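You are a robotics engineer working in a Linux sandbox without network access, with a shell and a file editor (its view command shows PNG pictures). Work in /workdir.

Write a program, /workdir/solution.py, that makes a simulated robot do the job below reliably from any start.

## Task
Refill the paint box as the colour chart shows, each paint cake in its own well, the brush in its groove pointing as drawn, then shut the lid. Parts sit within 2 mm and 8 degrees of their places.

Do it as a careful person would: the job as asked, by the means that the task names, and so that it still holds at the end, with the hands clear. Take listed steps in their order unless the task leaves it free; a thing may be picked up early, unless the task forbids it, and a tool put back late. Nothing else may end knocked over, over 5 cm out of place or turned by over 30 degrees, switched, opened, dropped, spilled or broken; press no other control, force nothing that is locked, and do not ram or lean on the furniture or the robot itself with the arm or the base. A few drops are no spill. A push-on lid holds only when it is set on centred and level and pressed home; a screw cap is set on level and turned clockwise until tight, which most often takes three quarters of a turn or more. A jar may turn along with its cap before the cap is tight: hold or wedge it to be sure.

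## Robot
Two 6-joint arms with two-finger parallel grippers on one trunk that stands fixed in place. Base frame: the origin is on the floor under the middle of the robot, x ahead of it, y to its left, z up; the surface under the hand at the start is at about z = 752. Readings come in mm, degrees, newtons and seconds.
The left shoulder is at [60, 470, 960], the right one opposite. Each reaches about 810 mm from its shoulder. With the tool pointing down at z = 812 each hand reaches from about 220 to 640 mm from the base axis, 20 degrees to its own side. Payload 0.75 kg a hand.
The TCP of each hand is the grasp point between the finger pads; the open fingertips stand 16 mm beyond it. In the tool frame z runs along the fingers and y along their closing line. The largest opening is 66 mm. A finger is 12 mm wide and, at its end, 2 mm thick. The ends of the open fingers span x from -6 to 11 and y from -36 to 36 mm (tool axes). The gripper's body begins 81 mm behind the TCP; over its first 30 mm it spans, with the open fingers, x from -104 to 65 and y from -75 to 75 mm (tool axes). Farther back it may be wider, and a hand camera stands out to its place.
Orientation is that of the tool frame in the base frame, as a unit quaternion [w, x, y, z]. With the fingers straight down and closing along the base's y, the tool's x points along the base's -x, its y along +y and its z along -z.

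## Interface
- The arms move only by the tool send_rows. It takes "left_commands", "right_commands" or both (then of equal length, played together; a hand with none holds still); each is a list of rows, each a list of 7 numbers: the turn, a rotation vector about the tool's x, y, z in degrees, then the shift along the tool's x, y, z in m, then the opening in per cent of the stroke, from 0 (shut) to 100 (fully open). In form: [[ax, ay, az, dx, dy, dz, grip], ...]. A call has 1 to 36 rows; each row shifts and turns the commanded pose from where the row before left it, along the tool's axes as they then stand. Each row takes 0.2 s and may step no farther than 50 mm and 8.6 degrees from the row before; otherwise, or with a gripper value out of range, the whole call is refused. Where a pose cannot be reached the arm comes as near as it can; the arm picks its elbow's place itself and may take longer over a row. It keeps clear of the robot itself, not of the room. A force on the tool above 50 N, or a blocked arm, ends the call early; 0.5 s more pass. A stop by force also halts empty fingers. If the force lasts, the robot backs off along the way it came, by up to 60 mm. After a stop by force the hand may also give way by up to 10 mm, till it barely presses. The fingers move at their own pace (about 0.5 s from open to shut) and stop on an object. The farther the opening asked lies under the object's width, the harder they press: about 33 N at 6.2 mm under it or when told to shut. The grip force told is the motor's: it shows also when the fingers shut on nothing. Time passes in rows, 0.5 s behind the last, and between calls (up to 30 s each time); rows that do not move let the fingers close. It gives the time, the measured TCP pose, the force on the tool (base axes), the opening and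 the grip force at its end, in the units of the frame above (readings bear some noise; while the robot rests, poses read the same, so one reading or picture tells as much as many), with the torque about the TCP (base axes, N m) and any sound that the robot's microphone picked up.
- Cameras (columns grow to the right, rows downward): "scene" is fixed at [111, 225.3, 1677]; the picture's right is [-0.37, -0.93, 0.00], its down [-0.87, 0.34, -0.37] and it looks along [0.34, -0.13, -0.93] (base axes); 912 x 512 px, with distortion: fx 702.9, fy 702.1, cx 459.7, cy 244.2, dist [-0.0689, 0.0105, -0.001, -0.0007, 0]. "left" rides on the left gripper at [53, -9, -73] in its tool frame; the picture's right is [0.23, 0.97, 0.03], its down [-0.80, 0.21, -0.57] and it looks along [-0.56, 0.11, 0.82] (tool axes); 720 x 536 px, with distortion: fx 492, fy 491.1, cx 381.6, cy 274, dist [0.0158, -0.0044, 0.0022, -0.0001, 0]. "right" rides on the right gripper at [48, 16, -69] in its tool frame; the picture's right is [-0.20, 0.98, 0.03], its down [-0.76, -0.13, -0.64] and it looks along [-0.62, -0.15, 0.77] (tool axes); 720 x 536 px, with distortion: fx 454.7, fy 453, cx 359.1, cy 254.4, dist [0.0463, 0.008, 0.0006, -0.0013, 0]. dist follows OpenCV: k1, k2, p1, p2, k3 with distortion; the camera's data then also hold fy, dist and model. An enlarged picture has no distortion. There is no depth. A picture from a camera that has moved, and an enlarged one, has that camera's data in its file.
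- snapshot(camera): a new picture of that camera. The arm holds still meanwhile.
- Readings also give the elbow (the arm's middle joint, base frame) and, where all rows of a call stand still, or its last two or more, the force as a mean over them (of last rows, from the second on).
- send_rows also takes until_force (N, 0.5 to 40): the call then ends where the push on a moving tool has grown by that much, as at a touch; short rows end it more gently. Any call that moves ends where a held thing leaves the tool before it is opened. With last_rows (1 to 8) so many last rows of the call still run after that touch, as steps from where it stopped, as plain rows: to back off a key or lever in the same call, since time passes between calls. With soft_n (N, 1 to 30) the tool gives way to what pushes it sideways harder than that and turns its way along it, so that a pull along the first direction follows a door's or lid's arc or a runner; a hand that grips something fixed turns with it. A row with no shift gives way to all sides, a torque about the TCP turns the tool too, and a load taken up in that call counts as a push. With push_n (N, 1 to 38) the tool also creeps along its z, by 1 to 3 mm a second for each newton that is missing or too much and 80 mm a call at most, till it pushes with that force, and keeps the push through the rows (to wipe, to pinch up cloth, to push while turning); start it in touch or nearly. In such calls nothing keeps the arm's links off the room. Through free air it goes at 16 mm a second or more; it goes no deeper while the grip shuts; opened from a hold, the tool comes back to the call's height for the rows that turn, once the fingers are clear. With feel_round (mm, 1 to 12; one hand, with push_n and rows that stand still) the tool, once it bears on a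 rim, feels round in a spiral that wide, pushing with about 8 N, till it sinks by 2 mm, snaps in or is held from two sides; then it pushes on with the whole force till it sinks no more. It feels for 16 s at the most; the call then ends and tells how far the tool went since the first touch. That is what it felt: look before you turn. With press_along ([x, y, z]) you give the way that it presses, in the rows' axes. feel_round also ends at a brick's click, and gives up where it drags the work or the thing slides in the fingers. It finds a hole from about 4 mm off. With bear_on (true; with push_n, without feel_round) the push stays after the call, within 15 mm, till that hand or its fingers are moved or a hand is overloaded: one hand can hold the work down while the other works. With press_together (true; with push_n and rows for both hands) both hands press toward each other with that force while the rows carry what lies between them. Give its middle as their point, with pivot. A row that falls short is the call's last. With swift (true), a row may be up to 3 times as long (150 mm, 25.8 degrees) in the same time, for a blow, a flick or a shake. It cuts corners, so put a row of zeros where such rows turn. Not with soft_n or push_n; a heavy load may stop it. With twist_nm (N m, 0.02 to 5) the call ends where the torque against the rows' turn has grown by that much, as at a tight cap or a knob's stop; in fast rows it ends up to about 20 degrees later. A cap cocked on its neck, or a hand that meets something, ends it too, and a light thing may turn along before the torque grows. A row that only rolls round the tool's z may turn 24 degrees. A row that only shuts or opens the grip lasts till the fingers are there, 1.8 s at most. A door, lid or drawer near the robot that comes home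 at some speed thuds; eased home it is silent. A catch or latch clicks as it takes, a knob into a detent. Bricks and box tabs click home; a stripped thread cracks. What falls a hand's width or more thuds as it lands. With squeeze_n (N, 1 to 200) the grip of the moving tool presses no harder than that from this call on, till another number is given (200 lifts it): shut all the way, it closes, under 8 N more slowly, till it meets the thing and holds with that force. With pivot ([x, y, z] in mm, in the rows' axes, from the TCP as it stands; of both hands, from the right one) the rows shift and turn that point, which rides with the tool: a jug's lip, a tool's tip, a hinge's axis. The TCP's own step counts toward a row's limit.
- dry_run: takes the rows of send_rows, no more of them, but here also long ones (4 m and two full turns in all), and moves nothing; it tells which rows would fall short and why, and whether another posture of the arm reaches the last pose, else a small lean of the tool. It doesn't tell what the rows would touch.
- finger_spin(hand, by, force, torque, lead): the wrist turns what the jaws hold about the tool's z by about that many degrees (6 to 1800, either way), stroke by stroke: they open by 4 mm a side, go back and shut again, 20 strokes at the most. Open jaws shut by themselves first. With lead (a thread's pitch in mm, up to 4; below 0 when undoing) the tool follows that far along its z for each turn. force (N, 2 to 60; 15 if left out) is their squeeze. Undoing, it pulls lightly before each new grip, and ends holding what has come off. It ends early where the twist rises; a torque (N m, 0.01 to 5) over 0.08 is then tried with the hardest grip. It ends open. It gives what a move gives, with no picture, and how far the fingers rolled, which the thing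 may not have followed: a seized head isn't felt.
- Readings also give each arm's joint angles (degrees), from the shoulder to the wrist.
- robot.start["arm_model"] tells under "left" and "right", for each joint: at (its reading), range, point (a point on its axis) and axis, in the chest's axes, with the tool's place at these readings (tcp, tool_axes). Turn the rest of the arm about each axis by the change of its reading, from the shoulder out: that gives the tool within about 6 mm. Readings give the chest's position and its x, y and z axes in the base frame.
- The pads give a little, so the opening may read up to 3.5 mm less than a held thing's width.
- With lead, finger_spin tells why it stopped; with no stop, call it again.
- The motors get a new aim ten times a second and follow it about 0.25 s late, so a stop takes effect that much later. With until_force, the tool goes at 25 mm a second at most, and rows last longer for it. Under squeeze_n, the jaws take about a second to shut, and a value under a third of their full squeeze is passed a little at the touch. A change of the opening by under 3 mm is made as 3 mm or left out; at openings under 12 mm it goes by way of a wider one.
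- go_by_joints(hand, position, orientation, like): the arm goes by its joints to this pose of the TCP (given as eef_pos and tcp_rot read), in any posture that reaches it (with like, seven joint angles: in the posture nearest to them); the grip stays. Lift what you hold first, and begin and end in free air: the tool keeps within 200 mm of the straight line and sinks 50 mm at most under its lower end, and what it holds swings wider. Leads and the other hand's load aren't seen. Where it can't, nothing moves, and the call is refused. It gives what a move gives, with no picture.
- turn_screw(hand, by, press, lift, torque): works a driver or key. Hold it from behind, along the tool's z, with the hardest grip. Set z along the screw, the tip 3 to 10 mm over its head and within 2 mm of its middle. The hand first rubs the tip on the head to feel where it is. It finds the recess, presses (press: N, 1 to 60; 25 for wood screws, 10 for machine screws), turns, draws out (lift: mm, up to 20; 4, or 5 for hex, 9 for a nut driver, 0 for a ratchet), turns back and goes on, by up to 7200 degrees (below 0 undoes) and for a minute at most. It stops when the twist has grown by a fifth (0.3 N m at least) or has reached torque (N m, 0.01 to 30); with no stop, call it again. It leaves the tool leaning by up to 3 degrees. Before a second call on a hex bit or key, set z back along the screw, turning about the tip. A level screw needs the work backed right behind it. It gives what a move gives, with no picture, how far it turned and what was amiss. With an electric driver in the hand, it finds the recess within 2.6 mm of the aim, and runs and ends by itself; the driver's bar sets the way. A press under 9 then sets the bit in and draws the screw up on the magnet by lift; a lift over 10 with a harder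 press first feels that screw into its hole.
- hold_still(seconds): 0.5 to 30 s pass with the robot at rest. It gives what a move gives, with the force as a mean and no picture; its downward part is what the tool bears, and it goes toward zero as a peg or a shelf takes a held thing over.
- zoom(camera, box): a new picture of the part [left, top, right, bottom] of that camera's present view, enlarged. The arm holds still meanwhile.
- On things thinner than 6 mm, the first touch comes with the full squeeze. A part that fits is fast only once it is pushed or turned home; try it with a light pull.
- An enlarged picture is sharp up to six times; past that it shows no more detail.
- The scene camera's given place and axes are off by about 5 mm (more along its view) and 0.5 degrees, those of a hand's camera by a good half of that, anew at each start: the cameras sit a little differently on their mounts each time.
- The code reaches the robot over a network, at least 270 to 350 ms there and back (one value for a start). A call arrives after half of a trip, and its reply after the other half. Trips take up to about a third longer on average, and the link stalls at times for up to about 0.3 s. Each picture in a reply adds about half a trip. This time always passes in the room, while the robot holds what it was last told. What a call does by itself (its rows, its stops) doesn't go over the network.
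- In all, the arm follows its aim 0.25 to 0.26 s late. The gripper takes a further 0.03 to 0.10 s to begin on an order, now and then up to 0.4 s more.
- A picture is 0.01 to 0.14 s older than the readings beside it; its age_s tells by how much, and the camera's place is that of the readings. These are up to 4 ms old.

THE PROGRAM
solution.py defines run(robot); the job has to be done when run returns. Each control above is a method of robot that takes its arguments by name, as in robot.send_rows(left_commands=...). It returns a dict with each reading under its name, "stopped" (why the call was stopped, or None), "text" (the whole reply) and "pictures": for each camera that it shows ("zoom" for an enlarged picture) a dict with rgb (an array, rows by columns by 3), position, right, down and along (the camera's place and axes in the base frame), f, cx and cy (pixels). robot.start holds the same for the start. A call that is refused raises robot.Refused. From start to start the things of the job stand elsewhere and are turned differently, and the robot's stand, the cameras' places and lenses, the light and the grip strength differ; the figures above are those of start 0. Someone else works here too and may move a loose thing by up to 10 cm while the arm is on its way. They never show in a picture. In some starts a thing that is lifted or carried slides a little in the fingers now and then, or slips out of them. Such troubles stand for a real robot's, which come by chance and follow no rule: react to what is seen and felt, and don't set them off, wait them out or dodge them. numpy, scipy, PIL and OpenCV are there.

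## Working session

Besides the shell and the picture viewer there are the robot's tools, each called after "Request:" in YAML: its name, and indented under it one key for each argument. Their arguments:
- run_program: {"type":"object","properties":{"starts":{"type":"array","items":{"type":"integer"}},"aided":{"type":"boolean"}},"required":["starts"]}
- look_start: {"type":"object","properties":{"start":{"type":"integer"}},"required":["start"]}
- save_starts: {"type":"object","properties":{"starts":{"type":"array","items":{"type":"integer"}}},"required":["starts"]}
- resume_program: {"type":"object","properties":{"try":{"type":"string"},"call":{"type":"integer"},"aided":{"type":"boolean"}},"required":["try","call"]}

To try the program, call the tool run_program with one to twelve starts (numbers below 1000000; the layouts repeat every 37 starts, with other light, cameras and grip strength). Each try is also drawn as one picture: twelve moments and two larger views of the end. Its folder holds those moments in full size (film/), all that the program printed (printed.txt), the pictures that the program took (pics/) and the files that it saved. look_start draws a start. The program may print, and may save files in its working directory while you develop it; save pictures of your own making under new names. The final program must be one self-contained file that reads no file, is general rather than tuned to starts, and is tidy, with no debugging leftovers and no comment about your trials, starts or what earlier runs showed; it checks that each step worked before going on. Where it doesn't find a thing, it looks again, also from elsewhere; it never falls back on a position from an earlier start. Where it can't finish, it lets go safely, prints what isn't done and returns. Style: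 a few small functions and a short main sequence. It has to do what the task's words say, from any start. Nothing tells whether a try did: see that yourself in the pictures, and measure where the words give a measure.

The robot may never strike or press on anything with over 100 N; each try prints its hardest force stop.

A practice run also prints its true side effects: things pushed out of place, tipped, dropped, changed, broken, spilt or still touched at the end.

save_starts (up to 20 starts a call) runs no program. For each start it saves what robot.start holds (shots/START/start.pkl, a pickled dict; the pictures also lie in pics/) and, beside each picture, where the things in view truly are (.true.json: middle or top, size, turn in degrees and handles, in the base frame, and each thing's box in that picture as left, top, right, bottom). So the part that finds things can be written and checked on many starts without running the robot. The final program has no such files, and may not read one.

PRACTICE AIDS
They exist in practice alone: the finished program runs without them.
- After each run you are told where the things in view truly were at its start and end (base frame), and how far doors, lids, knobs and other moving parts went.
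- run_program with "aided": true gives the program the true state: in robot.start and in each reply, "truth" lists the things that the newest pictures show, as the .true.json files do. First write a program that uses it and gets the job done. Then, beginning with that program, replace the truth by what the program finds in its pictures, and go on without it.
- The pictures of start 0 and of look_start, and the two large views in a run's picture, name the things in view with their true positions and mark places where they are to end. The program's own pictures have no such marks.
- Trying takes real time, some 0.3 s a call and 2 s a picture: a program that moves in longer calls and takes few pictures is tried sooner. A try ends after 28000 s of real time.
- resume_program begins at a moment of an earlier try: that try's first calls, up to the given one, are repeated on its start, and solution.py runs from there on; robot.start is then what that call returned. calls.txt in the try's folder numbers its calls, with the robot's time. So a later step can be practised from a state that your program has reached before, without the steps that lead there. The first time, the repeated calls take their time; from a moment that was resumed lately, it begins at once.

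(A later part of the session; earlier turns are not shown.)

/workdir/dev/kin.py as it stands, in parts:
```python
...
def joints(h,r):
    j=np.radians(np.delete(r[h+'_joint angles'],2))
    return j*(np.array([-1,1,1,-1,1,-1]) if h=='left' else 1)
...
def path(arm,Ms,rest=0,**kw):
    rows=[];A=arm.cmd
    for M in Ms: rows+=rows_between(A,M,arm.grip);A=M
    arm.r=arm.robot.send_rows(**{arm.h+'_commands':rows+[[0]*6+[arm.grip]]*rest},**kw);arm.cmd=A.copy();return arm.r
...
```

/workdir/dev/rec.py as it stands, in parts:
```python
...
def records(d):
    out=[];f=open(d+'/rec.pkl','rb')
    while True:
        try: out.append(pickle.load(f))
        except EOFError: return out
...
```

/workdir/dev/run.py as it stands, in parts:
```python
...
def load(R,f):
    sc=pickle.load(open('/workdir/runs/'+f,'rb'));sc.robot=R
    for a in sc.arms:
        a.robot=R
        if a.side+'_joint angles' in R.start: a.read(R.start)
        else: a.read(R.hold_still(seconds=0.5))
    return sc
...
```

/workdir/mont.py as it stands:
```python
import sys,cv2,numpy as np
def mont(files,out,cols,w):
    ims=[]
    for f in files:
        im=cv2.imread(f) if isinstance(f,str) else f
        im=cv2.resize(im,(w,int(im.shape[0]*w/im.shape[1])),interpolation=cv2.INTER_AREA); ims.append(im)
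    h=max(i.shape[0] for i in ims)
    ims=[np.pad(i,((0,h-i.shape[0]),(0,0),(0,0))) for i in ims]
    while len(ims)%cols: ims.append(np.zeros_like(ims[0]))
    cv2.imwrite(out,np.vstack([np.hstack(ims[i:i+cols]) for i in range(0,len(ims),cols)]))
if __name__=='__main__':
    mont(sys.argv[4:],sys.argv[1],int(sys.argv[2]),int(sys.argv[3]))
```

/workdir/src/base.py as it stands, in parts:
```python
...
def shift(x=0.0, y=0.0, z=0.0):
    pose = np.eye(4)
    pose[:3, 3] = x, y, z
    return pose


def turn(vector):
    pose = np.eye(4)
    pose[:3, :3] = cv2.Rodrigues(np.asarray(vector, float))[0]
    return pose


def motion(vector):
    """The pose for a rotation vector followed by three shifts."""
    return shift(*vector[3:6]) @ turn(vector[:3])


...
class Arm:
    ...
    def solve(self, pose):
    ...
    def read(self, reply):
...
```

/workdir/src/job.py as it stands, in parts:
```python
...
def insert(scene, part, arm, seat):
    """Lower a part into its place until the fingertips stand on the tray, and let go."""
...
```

```bash
cd /workdir; awk '/CARRY paint cake 12/{c++} c==1' runs/025_start5/log.txt | grep -v "  box" | cut -c1-110 | head -75; for s in 0 3 5 7 12 20 29; do echo "== $s"; grep -E "CARRY|PRESSED|TROUBLE" runs/025_start$s/log.txt | sed -E 's/^[0-9]+ +//; s/CARRY (paint cake|the) ([0-9a-z]+) ([0-9.]+) (.)[a-z]+ ([0-9]+)\.[0-9]+ (-?[0-9]+)\.00 (.).*/\n\2 \4\5 t\6\7/; s/PRESSED \[(.*) [-0-9.]+\] ([-0-9.]+) .*/(\1 h\2)/; s/TROUBLE.*/X/' | tr -d '\n' | sed -E 's/([0-9]\.[0-9])[0-9]/\1/g' | cut -c1-900; echo; done
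```

```text
68 CARRY paint cake 12 0.27 left 12.02 -11.00 True [0.00 0.00 180.00] 0.13 0.13
70   track [-1.08 -1.22 0.79 0.31] 0.68 0.32 0.05 1.03
72   track [-0.12 -0.66 0.02 -0.01] 0.77 0.23 0.10 1.17
73    settle [-1.10 0.24 -0.21 -0.11 -0.03 -0.07]
74    press 5.40 [-8.70 10.30 9.50] 26.00
74   felt -1.11 0.00 [-0.87 0.51 -3.61 0.04 -0.06 0.01]
75   track [0.15 -0.81 -0.01 -0.11] 0.46 0.54 0.17 1.11
77    settle [0.30 1.17 -1.98 0.35 0.04 -0.02]
78    settle [0.39 0.97 -1.68 0.31 -0.00 0.13]
79    settle [-0.62 -0.25 0.52 0.07 0.05 -0.12]
81    press -1.00 [-2.60 3.60 1.40] 11.40
81   shut 11.40 12.02 [-0.00 -5.31 -1.49]
84    settle [-0.15 0.20 -0.38 0.08 -0.02 -0.08]
86    press -0.40 [-1.80 1.90 2.50] 11.40
86   shut 11.40 12.02 [-0.00 -3.02 0.04]
89   held [-0.21 4.01 0.00 -0.01 0.00 0.32] 0.10 0.35 11.40
91   held [-0.17 -3.20 -0.00 0.02 0.00 0.08] 0.17 0.33 11.40
91   miss [-0.45 -59.39 109.23 -0.40 0.21 0.03]
93   held [0.11 3.25 0.00 -0.00 -0.00 0.67] 0.17 0.22 11.40
93   miss [-1.35 -0.96 8.65 0.16 0.15 -0.09]
94    settle [-0.21 -0.34 0.45 0.13 0.11 -0.15]
95   held [0.52 -3.28 -0.00 0.00 0.01 0.25] 0.14 0.36 11.40
95   miss [-0.28 -0.09 0.85 0.09 0.09 -0.06]
96    press 4.30 [-6.90 5.80 5.70] 11.40
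97   held [-0.36 -2.71 0.00 0.00 -0.01 -0.34] 0.22 0.28 11.40
97   miss [1.41 1.45 -3.14 0.42 -0.29 -0.13]
97   PRESSED [1.41 1.45 -3.14] 1.53 2.85
99    settle [-0.06 -1.17 -1.26 -0.13 -0.03 -0.30]
100    settle [0.10 -0.68 -0.56 -0.18 0.13 -0.09]
101    settle [0.02 -0.30 0.23 -0.26 0.06 0.13]
102   held [0.30 -2.86 -0.00 0.01 0.01 0.67] 0.21 0.29 11.40
102   miss [-0.26 -0.13 -0.01 -0.20 0.10 0.10]
103    press 0.89 [-0.40 -0.30 2.30] 11.40
104    press 2.60 [-1.70 1.00 7.20] 11.40
105   held [0.03 3.50 0.00 -0.01 -0.00 -0.57] 0.17 0.22 11.40
105   miss [3.63 5.52 -3.09 1.49 -1.18 0.11]
105   PRESSED [3.63 5.52 -3.09] 1.32 2.85
107    settle [1.93 2.19 1.93 0.43 -0.53 -0.08]
108    settle [-1.24 -1.58 -3.27 -0.07 0.12 -0.06]
109    settle [0.80 -0.44 2.62 -0.17 0.05 0.05]
110    settle [-0.09 -0.33 -0.58 -0.17 0.03 -0.03]
111   held [0.29 -2.26 -0.00 0.00 0.02 0.30] 0.19 0.29 11.40
111   miss [-0.31 -0.29 -0.79 -0.19 -0.05 0.03]
112    press 3.00 [-1.60 0.40 7.20] 11.40
113   held [0.18 -2.11 0.00 0.00 -0.00 0.27] 0.21 0.27 11.40
113   miss [0.73 0.90 -3.23 0.12 -0.36 -0.07]
113   PRESSED [0.73 0.90 -3.23] 1.79 2.85
115    settle [-0.54 -0.28 -2.01 -0.05 0.07 -0.03]
116    settle [0.78 1.16 1.09 0.18 -0.24 0.04]
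117    settle [-0.92 -0.86 -0.51 -0.02 0.32 -0.15]
118    settle [0.05 -0.24 -0.60 0.16 0.13 -0.21]
119   held [0.24 -2.73 -0.00 -0.00 -0.01 0.04] 0.19 0.31 11.40
119   miss [-0.08 0.18 -0.80 0.16 0.13 -0.20]
120    press 2.60 [-7.20 6.30 6.10] 11.40
121   held [-0.37 -3.02 0.00 -0.00 -0.01 -0.25] 0.18 0.32 11.40
121   miss [1.43 1.77 -3.18 0.50 -0.21 -0.30]
121   PRESSED [1.43 1.77 -3.18] 1.50 2.85
123    settle [-0.07 -0.87 -1.80 -0.12 0.07 -0.08]
124    settle [-0.60 -1.18 -1.41 -0.24 0.15 -0.02]
125    settle [0.05 -0.40 0.79 -0.27 -0.01 0.04]
126   held [0.11 3.42 0.00 0.01 -0.00 0.93] 0.15 0.23 11.40
126   miss [-0.43 0.90 1.74 -0.21 -0.10 0.22]
127    press 4.20 [-2.70 1.50 4.50] 11.40
128    press 0.10 [-5.60 4.30 6.20] 11.40
129   held [-0.05 0.19 -0.00 -0.01 0.01 -0.28] 0.13 0.32 11.40
129   miss [2.74 4.82 -3.22 0.86 -0.82 -0.17]
129   PRESSED [2.74 4.82 -3.22] 1.39 2.85
131    settle [-0.74 0.08 -1.10 -0.06 0.05 -0.06]
132    settle [1.22 -0.00 1.41 0.16 -0.17 -0.03]
133    settle [-0.95 -1.40 -2.00 -0.35 0.34 -0.10]
134    settle [0.24 0.04 0.40 -0.14 0.12 0.12]
135   held [0.15 3.30 0.00 0.01 0.00 1.20] 0.13 0.25 11.40
135   miss [0.29 0.55 0.50 -0.21 0.08 0.19]
136    press -1.50 [-1.80 1.80 2.00] 11.40
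137   held [0.08 4.56 0.01 -0.00 0.01 -0.39] 0.23 0.15 11.40
== 0
8 l11 t11TX8 l11 t11TX11 l11 t0T(2.5 1.7 h3.8)(3.1 3.7 h4.5)(0.5 1.3 h3.5)(0.2 0.1 h0.4)5 l11 t-11T(2.9 3.4 h3.2)(3.1 3.0 h3.7)(1.4 1.4 h3.8)(4.0 3.5 h5.6)(0.6 0.7 h0.4)3 l11 t22T(2.5 2.8 h6.0)(1.9 2.4 h4.8)(0.7 1.6 h3.2)(3.3 2.1 h3.2)(3.1 2.9 h6.0)(0.7 2.3 h3.2)(2.0 3.4 h3.2)X3 l11 t0T(3.7 4.3 h2.7)(2.8 3.1 h5.0)(0.5 -0.0 h0.7)9 l26 t22T(-0.2 -0.7 h3.5)(0.1 -0.3 h3.4)(2.0 1.7 h3.2)(0.0 0.0 h3.6)(0.5 0.8 h3.2)(4.0 2.4 h3.4)(0.3 0.3 h3.3)(0.9 1.0 h3.2)X9 l11 t-11T(0.6 -0.3 h0.8)12 l11 t-22T(2.8 2.8 h2.5)(3.0 2.1 h2.6)(3.2 3.2 h6.6)(-0.3 0.2 h0.9)2 r26 t0F2 l11 t0T(0.5 0.3 h0.3)6 r26 t-22F6 l11 t0T(0.2 0.5 h0.4)4 r26 t0F4 l11 t0T(3.1 3.7 h2.1)(4.1 4.0 h1.9)(-0.3 0.2 h0.6)7 r26 t0F7 l11 t0T(2.0 2.4 h4.7)(2.4 3.0 h4.8)(2.6 3.4 h5.1)(0.9 2.2 h5.5)(0.4 0.9 h0.7)10 r26 t-11FX10 r26 t-11F1 r26 t-11F1 l11 t-11T(2.7 4.2 h5.7)(-0.3 -0.8 h0.3)8 l11 t11T(2.3 1.8 h5.2)(0.3 -0.0 h1.1)10 l11 t0T(0.3 0.1

== 3
3 l11 t-11TX3 l11 t11T(2.5 1.7 h5.1)(0.1 0.4 h4.0)(2.2 3.1 h4.8)(1.6 4.4 h5.4)(2.9 3.9 h3.6)(1.6 2.8 h4.4)(2.6 4.1 h5.4)(1.1 1.9 h2.6)X6 l11 t-11T(0.4 0.3 h-0.1)9 l27 t22T(1.7 1.6 h2.6)(0.1 0.3 h2.7)(1.2 1.5 h2.5)(3.2 3.3 h2.3)(3.2 3.5 h2.4)(3.6 4.6 h2.5)(-0.0 1.0 h2.5)(3.4 3.4 h2.7)X9 l11 t0T(0.3 0.7 h2.9)(0.7 1.1 h3.3)(0.9 1.9 h3.3)(2.0 2.6 h6.2)(2.3 2.5 h6.8)(0.3 0.8 h2.8)(1.4 2.3 h7.0)(0.3 0.6 h2.8)X

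== 5
12 l12 t-11T(1.4 1.4 h1.5)(3.6 5.5 h1.3)(0.7 0.9 h1.7)(1.4 1.7 h1.5)(2.7 4.8 h1.3)(5.3 5.5 h6.8)(0.4 1.7 h1.3)(0.3 1.4 h1.3)X12 l12 t-11T(3.5 3.6 h5.2)(0.8 1.3 h1.8)(2.7 3.6 h2.2)(3.3 3.6 h4.6)(3.6 4.7 h5.6)(3.8 5.0 h2.0)(2.9 4.1 h5.5)X10 r28 t-22F10 l12 t0T(1.1 0.7 h1.5)(1.7 3.4 h1.6)(3.4 4.7 h1.4)(1.0 3.0 h1.3)(2.1 4.8 h1.3)(2.6 5.1 h5.5)(3.4 4.7 h5.2)X8 l12 t-32T(0.6 1.4 h0.2)(0.5 1.4 h0.2)(2.7 2.9 h4.4)(2.2 2.6 h2.3)(2.5 3.0 h5.6)(2.8 3.5 h5.6)(1.4 1.5 h2.0)(2.3 2.8 h5.3)X8 l12 t0T(2.9 5.3 h1.9)(0.6 1.9 h1.9)(0.3 1.0 h-0.6)5 l12 t-11T

== 7
10 r11 t-22T(-3.1 1.3 h2.1)(-3.2 2.1 h1.8)(-0.8 -0.2 h1.7)(-2.8 1.7 h1.9)(-3.4 1.3 h1.8)(-0.9 0.9 h1.9)(-3.4 1.7 h1.8)(-3.7 0.2 h5.3)X5 r11 t0T(-5.1 1.2 h1.0)(-5.6 2.4 h0.9)(-0.0 0.4 h-0.6)10 r11 t0T(-2.6 0.6 h2.3)(-2.2 1.2 h2.2)(-0.9 0.2 h2.5)(-6.0 2.2 h2.3)(-2.8 1.2 h2.5)(-6.6 1.7 h2.0)X3 r11 t0T(-2.2 1.0 h1.4)(-5.8 2.0 h1.7)(-0.0 0.3 h-0.5)12 r11 t0T(-0.5 0.3 h-0.9)11 r11 t0T(0.0 0.7 h-0.5)9 r27 t0T(-6.2 2.1 h2.1)(-5.5 1.1 h2.2)(-5.8 2.5 h2.4)(-0.6 -0.0 h-0.5)7 r27 t22T(-0.2 -0.3 h-0.2)6 r11 t0T(-5.8 1.6 h2.4)(-2.5 1.3 h2.2)(-0.5 0.5 h-0.9)4 r11 t0T(-1.7 0.4 h1.8)(-0.4 -0.0 h-0.7)1 r11 t0F1 l11 t0T(1.2 1.0 h3.0)(1.2 1.4 h3.2)(2.9 3.2 h3.1)(2.5 3.0 h6.8)(2.0 3.2 h5.6)(1.6 1.0 h3.4)(1.0 1.3 h3.2)X2 r11 t-22T(-0.9 -0.0 h2.1)(-4.7 0.7 h2.4)(-2.8 0.4 h2.1)(-4.7 1.5 h5.6)(-0.2 0.6 h2.3)X2 l11 t-11T(0.1 -0.3 h0.1)8 r27 t22TX8 r11 t-11T(-5.1 1.5 h0.6)(-0.3 0.8 h-0.5)1 l11 t0T(-0.3 -0.5 h-0.4)

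== 12
10 l11 t-11TX10 l26 t22T(-0.3 3.5 h2.6)(0.3 0.5 h0.7)9 r26 t-22F9 l11 t0T(0.4 3.0 h2.3)(0.3 4.1 h2.2)(0.4 3.6 h2.2)(-0.2 8.8 h1.9)XCARRY paint cake 7 inf left 26.1 -40.0 True [-0.0 0.0 0.0] inf 4.9CARRY paint cake 7 inf left 26.1 -40.0 True [-0.0 0.0 0.0] inf 4.96 r11 t-11F6 l11 t-11T(0.5 5.5 h4.3)(0.5 3.3 h1.8)(0.2 6.1 h6.6)(0.4 3.1 h1.9)(-0.5 4.5 h1.6)(0.9 3.8 h5.5)X8 r26 t0F8 l11 t-11T(0.2 5.9 h6.1)(0.2 -0.9 h0.3)3 r11 t11F3 l11 t-11T(0.0 5.8 h6.5)(0.2 5.9 h2.3)(-0.5 5.1 h2.7)(-0.3 6.0 h2.5)(-0.3 2.4 h2.5)(0.0 7.4 h8.0)X2 r11 t0F2 l11 t-11T(-0.1 -0.1 h0.2)5 r11 t0F5 l11 t-11T(0.2 4.8 h3.2)(0.1 4.7 h2.6)(0.5 6.6 h5.7)(-0.0 7.0 h2.3)(0.4 -0.0 h0.1)12 r11 t0F12 l11 t-11T(0.3 0.5 h2.9)(0.7 5.4 h4.5)(0.2 -0.5 h1.7)(0.5 6.4 h6.4)(1.3 5.3 h5.2)X1 r11 t0F1 l11 t-11T(-0.7 7.9 h1.6)(0.1 4.0 h1.6)(0.1 0.8 h0.2)4 r11 t0F4 l11 t-11TX11 r26 t32T(-3.8 -0.4 h2.7)(-4.8 -0.4 h3.0)(-6.6 -1.3 h3.4)(0.3 0

== 20
7 l11 t0TX7 l11 t0T(0.0 2.8 h1.7)(0.4 2.5 h1.7)(0.7 2.6 h1.8)(0.7 2.5 h1.6)(1.1 4.1 h4.1)(0.3 0.9 h-0.5)8 l27 t11T(0.0 -0.0 h-0.2)3 l11 t-11T(0.5 1.4 h1.6)(0.9 2.8 h1.9)(1.5 4.4 h4.5)(1.6 3.7 h4.5)(1.3 1.6 h2.0)(1.7 3.9 h4.4)(0.7 1.6 h2.0)X3 l11 t-11T(0.1 0.7 h-0.2)10 l11 t0FX12 l11 t0T(-0.1 0.3 h-0.4)10 l27 t11T(1.3 2.6 h5.7)(0.6 3.0 h2.1)(0.3 0.8 h2.4)(1.3 4.3 h1.9)(1.1 2.4 h1.9)(0.2 3.3 h4.7)(1.8 2.3 h5.4)(-0.3 0.8 h2.3)X11 l11 t0T(1.3 3.0 h4.2)(0.7 2.3 h2.7)(1.3 3.8 h4.9)(2.0 1.2 h2.8)(1.4 4.6 h2.5)(0.2 0.8 h-0.1)1 l11 t-11T(0.5 0.3 h-0.3)9 l11 t0T(-0.0 0.6 h-0.3)6 l11 t-22T(0.6 3.4 h2.3)(2.4 4.0 h5.6)(2.7 3.6 h6.0)(1.4 2.3 h2.3)(0.8 1.1 h2.0)(0.0 -0.0 h0.0)4 r27 t-32F4 l11 t-11T(-0.0 -0.0 h-0.0)5 l11 t11T(1.9 0.5 h2.1)(2.3 3.6 h5.3)(1.5 2.3 h2.0)(2.2 4.8 h7.4)(0.0 -0.0 h-0.3)2 r27 t-22F2 l11 t11T(-0.9 -0.1 h2.0)(-0.8 2.3 h5.2)(-0.5 2.5 h5.2)X2 l11 t11T(1.5 3.0 h2.3)(1.8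 3.9 h5.6)(1.

== 29
6 l11 t0T(2.0 -2.2 h2.3)(3.2 -2.7 h4.7)(3.9 -2.9 h5.3)(1.6 -1.4 h2.2)(0.2 0.2 h-0.1)1 l11 t11T(1.5 -2.0 h2.2)(0.1 0.6 h2.2)(2.9 -3.9 h2.0)(2.1 -3.2 h1.9)(1.7 -1.9 h1.8)(1.5 -1.0 h2.0)(0.3 -0.8 h-0.2)8 l11 t0T(3.7 -3.5 h1.3)(4.1 -3.8 h1.2)(2.5 -1.9 h1.5)(2.5 -2.4 h4.6)(0.4 -0.2 h-0.2)3 l11 t0T(0.2 -0.3 h-0.3)11 l11 t0T(0.3 -0.4 h-0.2)7 l11 t-11T(-0.8 -1.8 h2.1)(1.6 -1.2 h2.3)(3.5 -4.6 h2.4)(-0.1 0.4 h0.2)10 l11 t11T(0.4 -0.1 h-0.1)9 l27 t22T(4.1 -3.5 h3.1)(3.5 -1.9 h2.8)(2.3 -1.5 h2.8)(2.9 -1.2 h2.9)(0.2 -0.3 h0.1)4 l27 t-40F4 l11 t0T(0.1 -0.0 h-0.2)5 l11 t22T(0.8 -0.1 h0.1)12 r11 t-40F12 l11 t0T(3.4 -2.1 h5.1)(1.9 -1.9 h2.1)(3.6 -2.7 h4.7)(0.4 -0.8 h-0.4)2 r27 t11F2 l11 t-11T(3.2 -2.8 h2.0)(3.1 -1.1 h2.2)(1.8 -2.1 h4.7)(0.1 0.2 h-0.0)brush l5 t-22T(1.1 0.0 h0.2)(2.1 -0.8 h0.1)(2.2 -0.1 h0.4)Xbrush l5 t0T(1.0 0.0 h0.0)(3.2 -2.6 h-0.1)(-0.1 0.2 h0.0)
```

```bash
cd /workdir; cat > t39.py <<'EOF'
import sys;sys.path.insert(0,'dev')
from h import *
run=sys.argv[1];a,b=map(int,sys.argv[2:4])
R=[r for r in rec.records('runs/'+run) if not isinstance(r[2],str)]
sc=pickle.load(open(f'runs/{run}/scene_found.pkl','rb'));last={}
for n in range(a-3,b):
    name,kw,r=R[n]
    if name=='snapshot': continue
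    side=kw.get('hand') or ('left' if 'left_commands' in kw else 'right');A=sc.arms[side=='right'];A.read(r);q=A.joints.copy();P=A.pose
    if side in last and n>=a:
        rows=np.array(kw.get(side+'_commands',[[0]*7]));F=turn(Z*q[0])[:3,:3]
        print(n,name[:4],len(rows),kw.get('push_n','-'),'cmd',(F.T@P[:3,:3]@rows[:,3:6].sum(0)*1000).round(1).tolist(),'dq',np.degrees(q-last[side][0])[[0,1,2,4]],'dp',(F.T@(P-last[side][1])[:3,3]).round(1).tolist(),'F',np.int32(F.T@r[side+'_ft_force']),A.width)
    last[side]=(q,P)
print('down',np.degrees(A.solve(shift(z=-3)@P)-A.solve(P)),np.degrees(q))
EOF
python t39.py 025_start29 71 130
```

```text
71 go_b 1 - cmd [0.0, 0.0, 0.0] dq [ 0.00  0.00 -0.02  0.08] dp [-0.1, 0.0, 0.1] F [-2  0  0] 25.9
72 send 3 - cmd [1.4, 2.6, 7.9] dq [-0.01  0.02 -0.03  0.27] dp [-0.9, -0.0, -0.1] F [ 5  0 -4] 25.9
73 send 3 - cmd [6.6, -0.1, 6.0] dq [ 0.05 -0.08 -0.51 -0.37] dp [4.7, 0.1, 3.1] F [ 4  0 -4] 25.9
74 send 3 - cmd [-7.6, -2.1, -4.2] dq [-0.00 -0.28  0.65  0.13] dp [-3.4, 0.6, -0.4] F [11  0 -3] 25.9
75 send 2 - cmd [0.0, 0.0, 0.0] dq [-0.01 -0.04  0.03 -0.04] dp [0.1, -0.1, 0.2] F [10  0  0] 11.3
76 send 6 2.5 cmd [0.0, 0.0, 0.0] dq [-0.01  0.01  0.05 -0.56] dp [1.6, -0.1, -0.3] F [1 0 4] 11.3
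77 send 6 2.5 cmd [0.0, 0.0, 0.0] dq [ 0.00  0.01 -0.02 -0.12] dp [0.5, 0.0, -0.0] F [3 0 6] 11.3
78 go_b 1 - cmd [0.0, 0.0, 0.0] dq [-0.01 -0.02  0.04  0.20] dp [-0.9, -0.0, 0.0] F [-4  0  0] 11.3
79 send 5 - cmd [5.2, -1.3, 40.5] dq [ 0.04 -2.95 -0.19  3.13] dp [-0.2, 0.4, 28.2] F [ 0  0 -3] 11.3
81 send 30 - cmd [-119.4, -13.9, 96.0] dq [ 16.46 -22.63  20.35   3.25] dp [-55.5, 150.5, 98.8] F [ 5  1 -1] 11.3
83 send 10 - cmd [-10.3, 21.0, -111.5] dq [  2.11   8.46   7.58 -16.44] dp [-7.5, 17.2, -100.2] F [ 1 -1  2] 11.3
85 send 4 - cmd [-0.1, 0.3, -9.2] dq [ 0.05  0.91  0.54 -1.64] dp [-0.8, -0.1, -9.2] F [0 0 3] 11.3
86 send 2 - cmd [3.2, 0.2, 6.2] dq [ 0.13  0.06 -0.05  0.38] dp [-1.2, 1.5, -0.3] F [ 0  0 -1] 11.3
87 send 2 - cmd [0.9, -5.2, -0.1] dq [-0.00 -0.00  0.03 -0.18] dp [0.4, -0.8, -0.1] F [1 0 0] 11.3
89 send 6 2.5 cmd [0.0, 0.0, 0.0] dq [-0.11  0.30  0.01 -0.89] dp [2.0, -0.9, -2.4] F [-3  0  4] 11.3
90 send 6 2.5 cmd [0.0, 0.0, 0.0] dq [ 0.01  0.00  0.02 -0.09] dp [0.2, 0.1, -0.1] F [-2  0  5] 11.3
92 go_b 1 - cmd [0.0, 0.0, 0.0] dq [ 0.00  0.01 -0.01 -0.01] dp [0.1, 0.0, -0.0] F [-2  0  1] 11.3
93 send 3 - cmd [-0.4, 3.0, 8.5] dq [ 0.03 -0.19 -0.02  1.09] dp [-3.1, 0.3, 1.5] F [ 3  0 -4] 11.3
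94 send 2 - cmd [4.1, -0.0, 2.2] dq [ 0.06 -0.08 -0.05  0.03] dp [0.5, 0.7, 0.8] F [-1 -1 -2] 11.3
96 send 2 - cmd [-3.6, -2.7, -1.8] dq [ 0.03 -0.02 -0.00  0.01] dp [0.1, -0.5, 0.2] F [ 2  0 -3] 11.3
98 send 6 2.5 cmd [0.0, 0.0, 0.0] dq [-0.01  0.00 -0.02 -1.01] dp [3.6, -0.4, 0.1] F [0 0 1] 11.3
100 go_b 1 - cmd [0.0, 0.0, 0.0] dq [-0.00 -0.01  0.01  0.01] dp [-0.1, -0.0, 0.0] F [-2  0  0] 11.3
101 send 4 - cmd [-1.9, -2.0, 6.2] dq [-0.11 -0.06 -0.02  0.98] dp [-3.1, 0.2, 0.5] F [ 5  1 -4] 11.3
103 send 6 2.5 cmd [0.0, 0.0, 0.0] dq [ 0.02 -0.02 -0.01 -1.20] dp [4.3, 0.1, 0.2] F [2 1 0] 11.3
105 go_b 1 - cmd [0.0, 0.0, 0.0] dq [ 0.00  0.01 -0.02  0.09] dp [-0.2, 0.0, 0.0] F [-3  0  0] 11.3
106 send 4 - cmd [-8.0, 0.7, -1.7] dq [-0.00  0.00  0.04  1.02] dp [-3.8, 0.0, -0.2] F [ 4 -2  0] 11.3
108 send 6 2.5 cmd [0.0, 0.0, 0.0] dq [-0.01  0.30  0.17 -0.89] dp [1.0, -0.1, -3.0] F [0 0 4] 11.3
109 send 6 2.5 cmd [0.0, 0.0, 0.0] dq [-0.00 -0.01  0.02 -0.09] dp [0.2, -0.0, -0.0] F [0 0 4] 11.3
111 go_b 1 - cmd [0.0, 0.0, 0.0] dq [ 0.00 -0.00  0.00 -0.10] dp [0.3, 0.0, -0.0] F [-1  0  1] 11.3
112 send 3 - cmd [3.3, 0.3, 10.6] dq [-0.01 -0.41 -0.08  0.79] dp [-0.9, -0.1, 3.5] F [ 0  0 -3] 11.3
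113 send 3 - cmd [-4.6, 2.7, -10.6] dq [ 0.04  0.27 -0.34  0.78] dp [-1.2, 0.4, -0.7] F [-7  0  1] 11.3
115 send 6 2.5 cmd [0.0, 0.0, 0.0] dq [ 0.05  0.66  0.04 -0.66] dp [-0.1, 0.4, -5.3] F [-6  0  6] 11.3
117 send 2 - cmd [0.0, 0.0, 0.0] dq [ 0.00  0.00 -0.04 -0.02] dp [0.3, 0.0, 0.1] F [2 0 0] 16.4
118 go_b 1 - cmd [0.0, 0.0, 0.0] dq [-0.01 -0.00  0.01  0.11] dp [-0.4, -0.0, 0.0] F [-3  0  0] 16.4
119 send 5 - cmd [4.8, -1.4, 43.2] dq [ 0.02 -4.20 -0.35  4.40] dp [-0.5, 0.4, 33.9] F [-1  0 -4] 16.4
121 send 10 - cmd [121.9, -72.7, 69.1] dq [ -8.85   8.70 -29.06  10.66] dp [117.8, -89.0, 64.6] F [-11   0   0] 26.3
123 send 10 - cmd [-4.0, 7.3, -104.4] dq [ -0.04   8.76   3.94 -12.45] dp [0.1, 0.0, -99.3] F [0 0 2] 26.3
125 send 4 - cmd [6.4, 2.9, -5.1] dq [ 0.10  1.23 -0.28 -1.20] dp [1.8, 0.7, -9.8] F [-9  0  2] 26.3
126 send 6 2.5 cmd [0.0, 0.0, 0.0] dq [ 0.04  0.55 -0.02 -0.70] dp [0.7, 0.1, -4.8] F [-12   0   7] 26.6
128 go_b 1 - cmd [0.0, 0.0, 0.0] dq [-0.00  0.00 -0.03  0.08] dp [-0.1, -0.0, 0.1] F [0 0 3] 26.5
129 send 3 - cmd [-2.0, -4.2, 8.5] dq [-0.04 -0.36  0.35  0.33] dp [-2.0, -0.4, 1.5] F [11  0 -4] 26.3
down [ 0.00  0.33 -0.01 -0.04 -0.32  0.05] [ -30.08   49.42   71.04   -8.99   50.32 -144.70]
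```

```bash
cd /workdir; cat > t40.py <<'EOF'
import sys;sys.path.insert(0,'dev')
from h import *
for s in (0,5,7,12,20,29):
  run=f'025_start{s}';R=[r for r in rec.records('runs/'+run) if not isinstance(r[2],str)]
  sc=pickle.load(open(f'runs/{run}/scene_found.pkl','rb'));last={};aim={'left':None,'right':None};D=collections.defaultdict(list)
  for n in range(1,len(R)):
    name,kw,r=R[n]
    if name in('snapshot','hold_still'): continue
    side=kw.get('hand') or ('left' if 'left_commands' in kw else 'right');A=sc.arms[side=='right'];A.read(r);q=A.joints.copy();P=A.pose;old=aim[side]
    if name=='go_by_joints': aim[side]=motion(np.r_[Rotation.from_quat(np.roll(kw['orientation'],-1)).as_rotvec(),kw['position']])
    elif 'push_n' in kw or r['stopped']: aim[side]=None
    elif aim[side] is not None:
        for row in kw[side+'_commands']: aim[side]=aim[side]@motion(np.r_[rad(row[:3]),np.array(row[3:6])*1000])
    if name=='send_rows' and old is not None and side in last:
        dq=np.degrees(q-last[side][0]);dp=turn(Z*q[0])[:3,:3].T@(P-last[side][1])[:3,3]
        if aim[side] is not None:
            da=np.degrees(A.solve(aim[side])-A.solve(old))
            if abs(da).max()<1e-6: D['grip'].append(np.r_[dq,dp])
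            elif norm(dp)<6: D['small'].append(np.r_[dq-da,dp*0])
        elif 'push_n' in kw and last[side][2][2]<-5 and dp[2]<-1: D['press after down'].append(np.r_[dq*0,dp])
    last[side]=(q,P,(P-last[side][1])[:3,3] if side in last else None)
  for k,v in D.items(): v=np.array(v);print(s,k,len(v),'rms',np.sqrt((v**2).mean(0))[[0,1,2,3,4,5,6,7,8] if k=='grip' else [3,4] if k=='small' else [6,7,8]],'mean',v.mean(0)[6:] if k!='small' else '')
EOF
python t40.py
```

```text
0 small 251 rms [0.19 0.32] mean 
0 grip 36 rms [0.03 0.18 0.39 0.17 0.38 0.19 1.06 0.55 1.09] mean [-0.06 -0.02  0.25]
0 press after down 30 rms [0.75 0.26 5.33] mean [ 0.44  0.09 -4.96]
5 press after down 12 rms [0.84 0.42 4.95] mean [ 0.42  0.11 -4.85]
5 small 101 rms [0.18 0.30] mean 
5 grip 9 rms [0.02 0.11 0.25 0.10 0.35 0.14 1.03 0.26 1.02] mean [0.17 0.03 0.33]
7 press after down 27 rms [0.56 0.27 5.05] mean [ 0.23 -0.14 -4.96]
7 small 225 rms [0.19 0.36] mean 
7 grip 25 rms [0.05 0.10 0.17 0.21 0.27 0.24 1.05 0.45 0.75] mean [ 0.35 -0.08  0.46]
12 grip 35 rms [0.03 0.06 0.13 0.17 0.24 0.20 0.69 0.31 0.61] mean [-0.28  0.08  0.17]
12 small 323 rms [0.27 0.36] mean 
12 press after down 38 rms [0.89 0.33 4.88] mean [ 0.57 -0.02 -4.70]
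20 small 254 rms [0.19 0.29] mean 
20 press after down 31 rms [1.45 0.40 4.80] mean [ 0.81 -0.11 -4.71]
20 grip 28 rms [0.04 0.16 0.25 0.21 0.23 0.19 1.13 0.49 1.29] mean [ 0.49 -0.02  0.46]
29 press after down 23 rms [0.81 0.31 4.26] mean [ 0.43  0.03 -3.99]
29 small 179 rms [0.18 0.30] mean 
29 grip 20 rms [0.06 0.10 0.20 0.22 0.28 0.13 0.80 0.53 0.95] mean [0.24 0.11 0.35]
```

```bash
cd /workdir; cat > t41.py <<'EOF'
import sys,re,glob,cv2,numpy as np
sys.path.insert(0,'.');from mont import mont
np.set_printoptions(precision=2,suppress=True)
F=[];ims=[]
num=lambda l:np.array([float(x) for x in re.findall(r'-?\d+\.\d+',l)])
for s in (0,3,5,7,12,20,29):
    L=open(f'runs/025_start{s}/log.txt').read().split('CARRY')[1:]
    for c in L:
        ls=c.split('\n');prev=''
        for l in ls:
            if 'settle' in l and (' track' in prev and 'felt' not in pp or 'miss' in prev and num(prev)[2]>6): F.append(num(l))
            pp,prev=prev,l
        bad=[l for l in ls if 'PRESSED' in l and abs(num(l)[0])<.6 and abs(num(l)[1])<.9 and num(l)[3]>1.3]
        if bad:
            n=int(bad[0].split()[0]);h=[l for l in ls if ' held' in l][0];sh=[l for l in ls if 'shut' in l][-1]
            print(s,ls[0][:36],'|',sh,'|',num(h)[[0,1,6,7]],'|',bad[0])
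            for k in (int(h.split()[0]),n):
                ims.append(cv2.resize(cv2.imread(f'runs/025_start{s}/dbg/{k:04d}_held.jpg')[250:650,520:960],None,fx=.65,fy=.65,interpolation=cv2.INTER_AREA))
F=np.array(F);print(len(F),F.mean(0),F.std(0))
ims+=[ims[0]*0]*(-len(ims)%6);cv2.imwrite('v/a.png',np.vstack([np.hstack(ims[i:i+6]) for i in range(0,len(ims),6)]))
EOF
python t41.py
```

```text
0  paint cake 9 2.28 left 26.68 22.00  | 436   shut 26.50 26.68 [2.39 0.00 -0.07] | [ 3.8  -0.    0.23  0.45] | 448   PRESSED [-0.20 -0.77 -1.72] 3.58 2.97
3  paint cake 3 1.36 left 11.65 11.00  | 176   shut 11.20 11.65 [0.00 2.81 0.18] | [-0.19 -2.06  0.12  0.34] | 197   PRESSED [0.16 0.41 -1.42] 4.03 2.72
3  paint cake 9 2.03 left 27.23 22.00  | 296   shut 27.30 27.23 [2.44 0.00 0.21] | [ 3.57 -0.18  0.38  0.25] | 319   PRESSED [0.17 0.32 -2.41] 2.71 2.69
3  paint cake 9 0.00 left 11.65 0.00 T | 385   shut 11.20 11.65 [-0.00 -3.79 -0.93] | [-0.32  1.93  0.15  0.38] | 396   PRESSED [0.39 0.74 -3.15] 2.96 3.83
7  paint cake 2 2.74 right 11.93 -22.0 | 736   shut 11.80 11.93 [0.00 1.72 -0.32] | [0.26 1.19 0.17 0.24] | 794   PRESSED [-0.24 0.67 -2.83] 2.34 3.21
12  paint cake 12 0.36 left 11.17 -11.0 | 774   shut 10.60 11.17 [-0.00 -2.34 0.64] | [0.86 2.85 0.23 0.18] | 793   PRESSED [0.33 0.55 -1.26] 2.96 2.25
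20  paint cake 10 0.83 left 27.07 11.00 | 410   shut 27.00 27.07 [4.20 0.00 -0.55] | [ 2.63 -0.    0.29  0.33] | 436   PRESSED [0.35 0.85 -3.12] 2.49 3.45
29  paint cake 1 0.27 left 11.81 11.00  | 139   shut 11.30 11.81 [0.00 0.41 0.20] | [ 0.14 -3.59  0.25  0.29] | 161   PRESSED [0.14 0.65 -2.52] 2.20 2.70
196 [ 0.01 -0.12 -0.28 -0.02 -0.01 -0.  ] [0.74 0.89 1.07 0.21 0.2  0.16]
```

View /workdir/v/a.png

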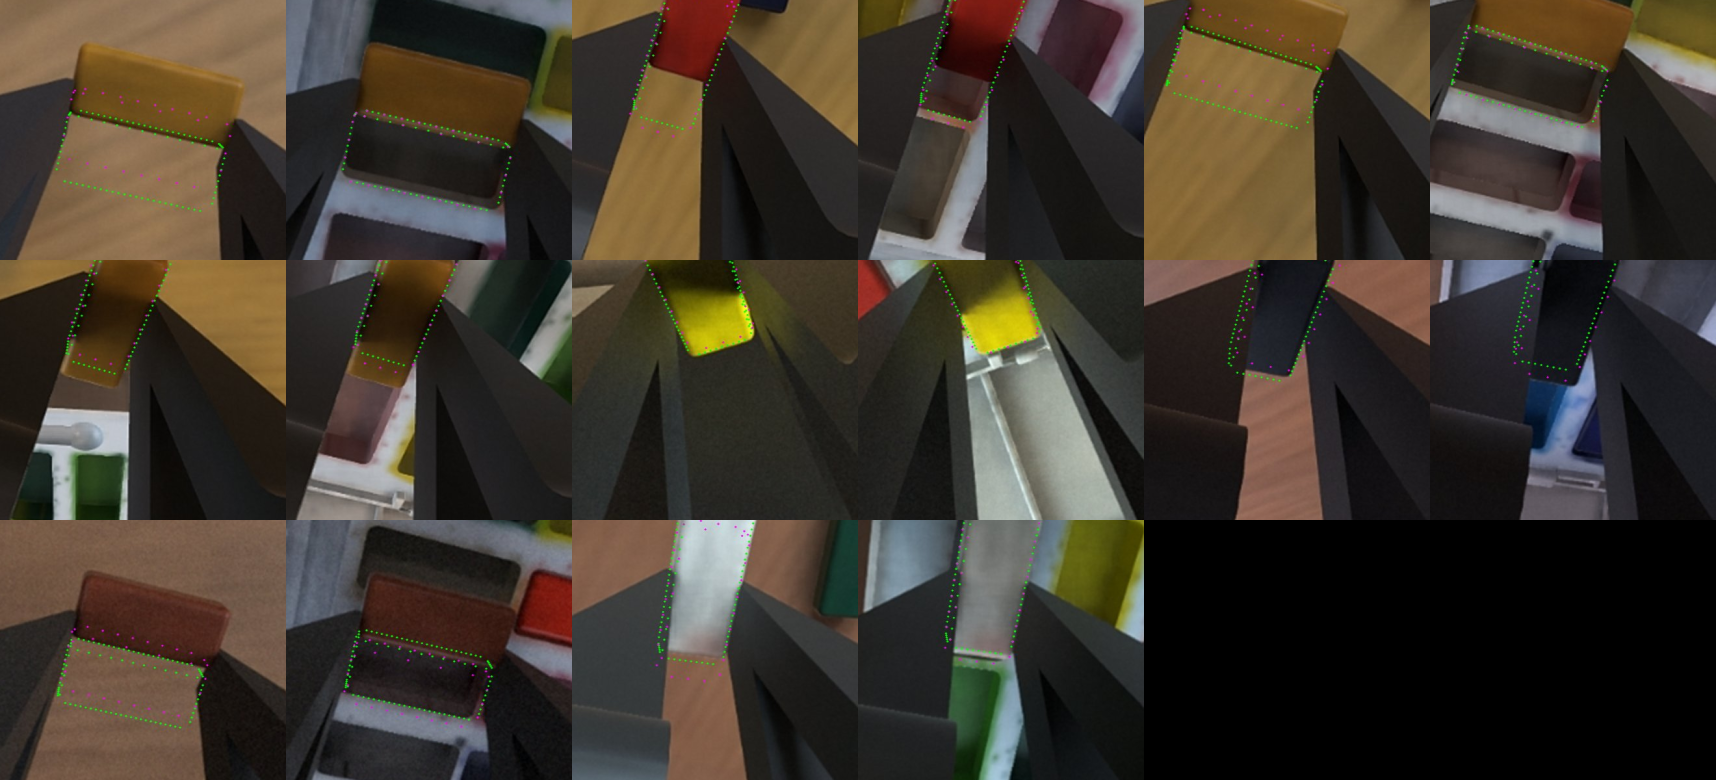

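```bash
cd /workdir; cat > t40.py <<'EOF'
import sys;sys.path.insert(0,'dev')
from h import *
D=[];E=collections.defaultdict(list)
for s in (0,3,5,7,12,20,29):
  run=f'025_start{s}';R=[r for r in rec.records('runs/'+run) if not isinstance(r[2],str)]
  sc=pickle.load(open(f'runs/{run}/scene_found.pkl','rb'));last={};aim={'left':None,'right':None}
  for n in range(1,len(R)):
    name,kw,r=R[n]
    if name in('snapshot','hold_still'): continue
    side=kw.get('hand') or ('left' if 'left_commands' in kw else 'right');A=sc.arms[side=='right'];A.read(r);q=A.joints.copy();P=A.pose;old=aim[side]
    if name=='go_by_joints': aim[side]=motion(np.r_[Rotation.from_quat(np.roll(kw['orientation'],-1)).as_rotvec(),kw['position']])
    elif 'push_n' in kw or r['stopped']: aim[side]=None
    elif aim[side] is not None:
        for row in kw[side+'_commands']: aim[side]=aim[side]@motion(np.r_[rad(row[:3]),np.array(row[3:6])*1000])
    if name=='send_rows' and old is not None and side in last:
        dq=np.degrees(q-last[side][0]);F=turn(Z*q[0])[:3,:3];dp=F.T@(P-last[side][1])[:3,3]
        if 'push_n' in kw and last[side][2][2]<-5 and dp[2]<-1:
            pre=np.degrees(last[side][0]-A.solve(old));ideal=np.degrees(A.solve(shift(z=dp[2])@last[side][1])-A.solve(last[side][1]))
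            D.append(np.r_[pre,dq-ideal,dp,F.T@r[side+'_ft_force'],ideal[2],last[side][3][2]])
        elif aim[side] is not None and norm(dp)<6:
            da=np.degrees(A.solve(aim[side])-A.solve(old))
            if abs(da).max()>1e-6: E[len(kw[side+'_commands'])].append((dq-da)[3:5])
    last[side]=(q,P,(P-last[side][1])[:3,3] if side in last else None,np.degrees(q-last[side][0]) if side in last else None)
D=np.array(D);print(len(D));print('pre',D[:,:6].mean(0),D[:,:6].std(0));print('dev',D[:,6:12].mean(0),D[:,6:12].std(0))
print('slopes',np.array([np.polyfit(D[:,j],D[:,6+j],1)[0] for j in range(6)]))
print('radial pct',np.percentile(D[:,12],[2,10,25,50,75,90,98]),'tang',np.percentile(D[:,13],[2,10,25,50,75,90,98]))
for name,m in (('contact',D[:,17]>5),('free',D[:,17]<3.5),('elbow+',D[:,18]>.1),('elbow0',abs(D[:,18])<.1),('elbow-',D[:,18]<-.1)): print(name,m.sum(),D[m,12:15].mean(0),D[m,12:15].std(0),D[m,6:12].mean(0))
for k in sorted(E): print(k,len(E[k]),np.std(E[k],0))
EOF
python t40.py
```

```text
170
pre [-0.01  0.49  0.47  0.01  0.13  0.00] [0.29 0.19 0.44 0.24 0.27 0.37]
dev [ 0.00  0.04 -0.05 -0.01 -0.08  0.02] [0.04 0.08 0.15 0.20 0.17 0.23]
slopes [-0.08  0.07 -0.17 -0.24 -0.16 -0.15]
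radial pct [-0.80 -0.30  0.02  0.36  0.87  1.55  2.46] tang [-0.74 -0.38 -0.24 -0.00  0.18  0.39  0.75]
contact 159 [ 0.48  0.01 -4.64] [0.71 0.32 1.28] [ 0.00  0.04 -0.05 -0.01 -0.07  0.01]
free 3 [ 0.17 -0.40 -7.23] [0.48 0.44 3.20] [-0.08 -0.04  0.06  0.03 -0.13 -0.03]
elbow+ 4 [ 0.23 -0.05 -7.41] [0.50 0.13 2.53] [-0.00  0.01 -0.03 -0.00 -0.05 -0.00]
elbow0 164 [ 0.51 -0.01 -4.67] [0.80 0.32 1.27] [ 0.00  0.04 -0.05 -0.02 -0.08  0.02]
elbow- 2 [ 1.07  0.16 -2.94] [0.49 0.64 0.25] [ 0.00  0.17 -0.19  0.22 -0.16 -0.31]
1 4 [0.07 0.28]
2 701 [0.17 0.27]
3 576 [0.25 0.34]
4 123 [0.18 0.31]
5 3 [0.11 0.50]
```

```bash
cd /workdir; for s in 5 7 8 12; do echo == $s; grep CARRY runs/025_start$s/log.txt | tail -1; tail -2 runs/025_start$s/log.txt | cut -c1-120; done; cat > t42.py <<'EOF'
import sys;sys.path.insert(0,'dev')
from h import *
for s in (5,7,8,12):
    R=rec.records(f'runs/025_start{s}');i=[k for k,r in enumerate(R) if isinstance(r[2],str)][0];kw=R[i][1];side=list(kw)[0][:-9]
    mv=[r[2] for r in R[:i] if 'left_eef_pos' in r[2]][-1];rows=np.array(kw[side+'_commands'])
    print(s,side,mv[side+'_joint angles'],mv[side+'_eef_pos'],'deg',norm(rows[:,:3],axis=1)[:7],'mm',norm(rows[:,3:6],axis=1)[:7]*1000)
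EOF
python t42.py; grep -E "CARRY|TROUBLE|felt|track" runs/025_start8/log.txt | cut -c1-110
```

```text
== 5
486 CARRY paint cake 5 2.42 left 12.02 -11.00 True [0.00 -7.00 0.00] 2.28 0.13
486 CARRY paint cake 5 2.42 left 12.02 -11.00 True [0.00 -7.00 0.00] 2.28 0.13
488   track [2.63 -0.16 1.78 -0.05] 1.00 0.00 0.22 1.28
== 7
997 CARRY the brush 0.00 left 5.47 0.00 True [-0.00 -0.00 -0.00] 0.00 0.00
1012   held [-0.07 -0.08 -0.00 -0.00 -0.01 -0.19] 0.25 0.09 4.20
1012   miss [39.17 -0.46 108.14 -0.06 -0.04 -0.18]
== 8
220 CARRY paint cake 2 0.00 left 12.02 0.00 True [-0.00 0.00 180.00] 0.00 0.00
258 TROUBLE the fingers did not get down beside paint cake 2
264   box [0.12 -0.18 0.08 0.01 -0.02 -0.00] 0.96 0.04 0.02
== 12
1379 CARRY the brush 0.11 left 5.12 0.00 True [0.00 0.00 -0.00] 0.00 0.11
1393   held [-2.53 -0.17 0.00 0.00 0.01 -0.23] 0.17 0.15 3.80
1393   miss [40.42 3.14 109.04 0.01 0.31 0.26]
5 left [61.5, 58.7, 0.0, 28.9, -11.3, 86.8, 97.9] [384.0, -43.9, 882.3] deg [0.31 0.80 1.80 0.18 0.10 0.05 0.02] mm [ 6.83  7.47 56.78 22.83  9.51  4.19  1.52]
7 left [63.2, 31.2, 0.0, 76.0, -0.1, 74.3, 144.1] [280.2, 35.0, 897.1] deg [0.61 0.38 1.48 0.12 0.04 0.02 0.01] mm [ 4.57 17.79 50.10 22.90  9.49  4.18  1.52]
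8 left [66.1, 21.2, 0.0, 75.9, 8.3, 59.5, 96.4] [257.1, -34.6, 999.3] deg [0.09 0.71 7.68 6.66 6.55 6.51 3.83] mm [ 4.34  7.17 36.24 50.68 30.06 26.32 13.86]
12 left [48.1, 54.2, 0.0, 35.1, -0.1, 89.9, 90.4] [447.9, 37.4, 891.4] deg [0.55 1.31 1.74 0.07 0.03 0.01 0.00] mm [ 3.02 14.67 54.86 22.83  9.52  4.19  1.52]
61 CARRY paint cake 4 3.20 right 12.02 -32.00 False [0.00 -0.00 180.00] 1.14 1.14
63   track [0.18 -0.36 0.26 -0.24] 0.80 0.20 0.25 0.41
65   track [-1.28 -4.11 0.06 -3.23] 0.09 0.91 0.53 0.05
65 TROUBLE paint cake 4 is not where it was
77 CARRY paint cake 10 0.83 left 28.10 11.00 True [-0.00 -0.00 0.00] 0.13 0.69
79   track [1.01 -0.77 -0.36 0.05] 0.61 0.39 0.05 0.31
81   track [-0.26 0.22 0.19 0.05] 0.76 0.24 0.13 0.54
83   felt 0.37 0.00 [0.30 -0.95 -2.22 -0.28 -0.09 0.34]
84   track [-0.13 0.53 0.02 -0.24] 0.79 0.21 0.23 0.69
137 CARRY paint cake 2 0.27 left 12.02 0.00 True [-0.00 -0.00 180.00] 0.27 0.00
140   track [-0.21 -0.57 -0.31 0.67] 0.74 0.26 0.23 1.07
142   track [-0.28 -0.06 0.09 -0.42] 0.38 0.62 0.91 0.18
153   felt 12.46 0.37 [-1.84 -1.03 9.66 -0.68 -0.31 -0.06]
156   track [1.32 -2.73 0.22 -0.52] 0.43 0.57 0.92 0.20
165   felt 12.09 0.37 [-1.03 -1.56 9.16 -0.51 -0.39 -0.16]
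168   track [2.53 -2.80 0.32 -1.36] 0.42 0.58 0.91 0.22
177   felt 11.76 0.37 [-1.07 -0.86 8.69 -0.18 -0.34 -0.30]
177 TROUBLE the fingers did not get down beside paint cake 2
192 CARRY paint cake 9 0.05 left 12.02 0.00 True [-0.00 0.00 180.00] 0.05 0.00
195   track [-0.87 0.41 0.31 0.90] 0.51 0.49 0.31 0.29
197   track [2.37 0.86 0.32 -1.16] 0.45 0.55 0.36 0.29
206   felt 10.32 0.37 [-3.35 2.30 7.26 0.02 0.46 0.00]
209   track [5.38 -3.82 0.10 6.68] 0.25 0.59 0.19 0.39
209 TROUBLE paint cake 9 is not where it was
220 CARRY paint cake 2 0.00 left 12.02 0.00 True [-0.00 0.00 180.00] 0.00 0.00
222   track [-1.10 0.45 0.26 0.54] 0.72 0.28 0.15 1.00
224   track [0.43 -0.69 0.32 -0.42] 0.58 0.42 0.45 0.55
234   felt 7.69 0.37 [-2.24 1.75 4.51 -0.07 -0.00 0.05]
237   track [3.56 -2.94 0.39 0.72] 0.56 0.31 0.51 0.53
247   felt 7.94 0.37 [-0.94 0.78 4.70 -0.16 0.04 0.15]
250   track [4.82 -0.79 0.29 1.93] 0.57 0.43 0.43 0.59
258   felt 7.85 0.37 [-2.19 0.24 4.74 0.18 0.13 -0.46]
258 TROUBLE the fingers did not get down beside paint cake 2
```

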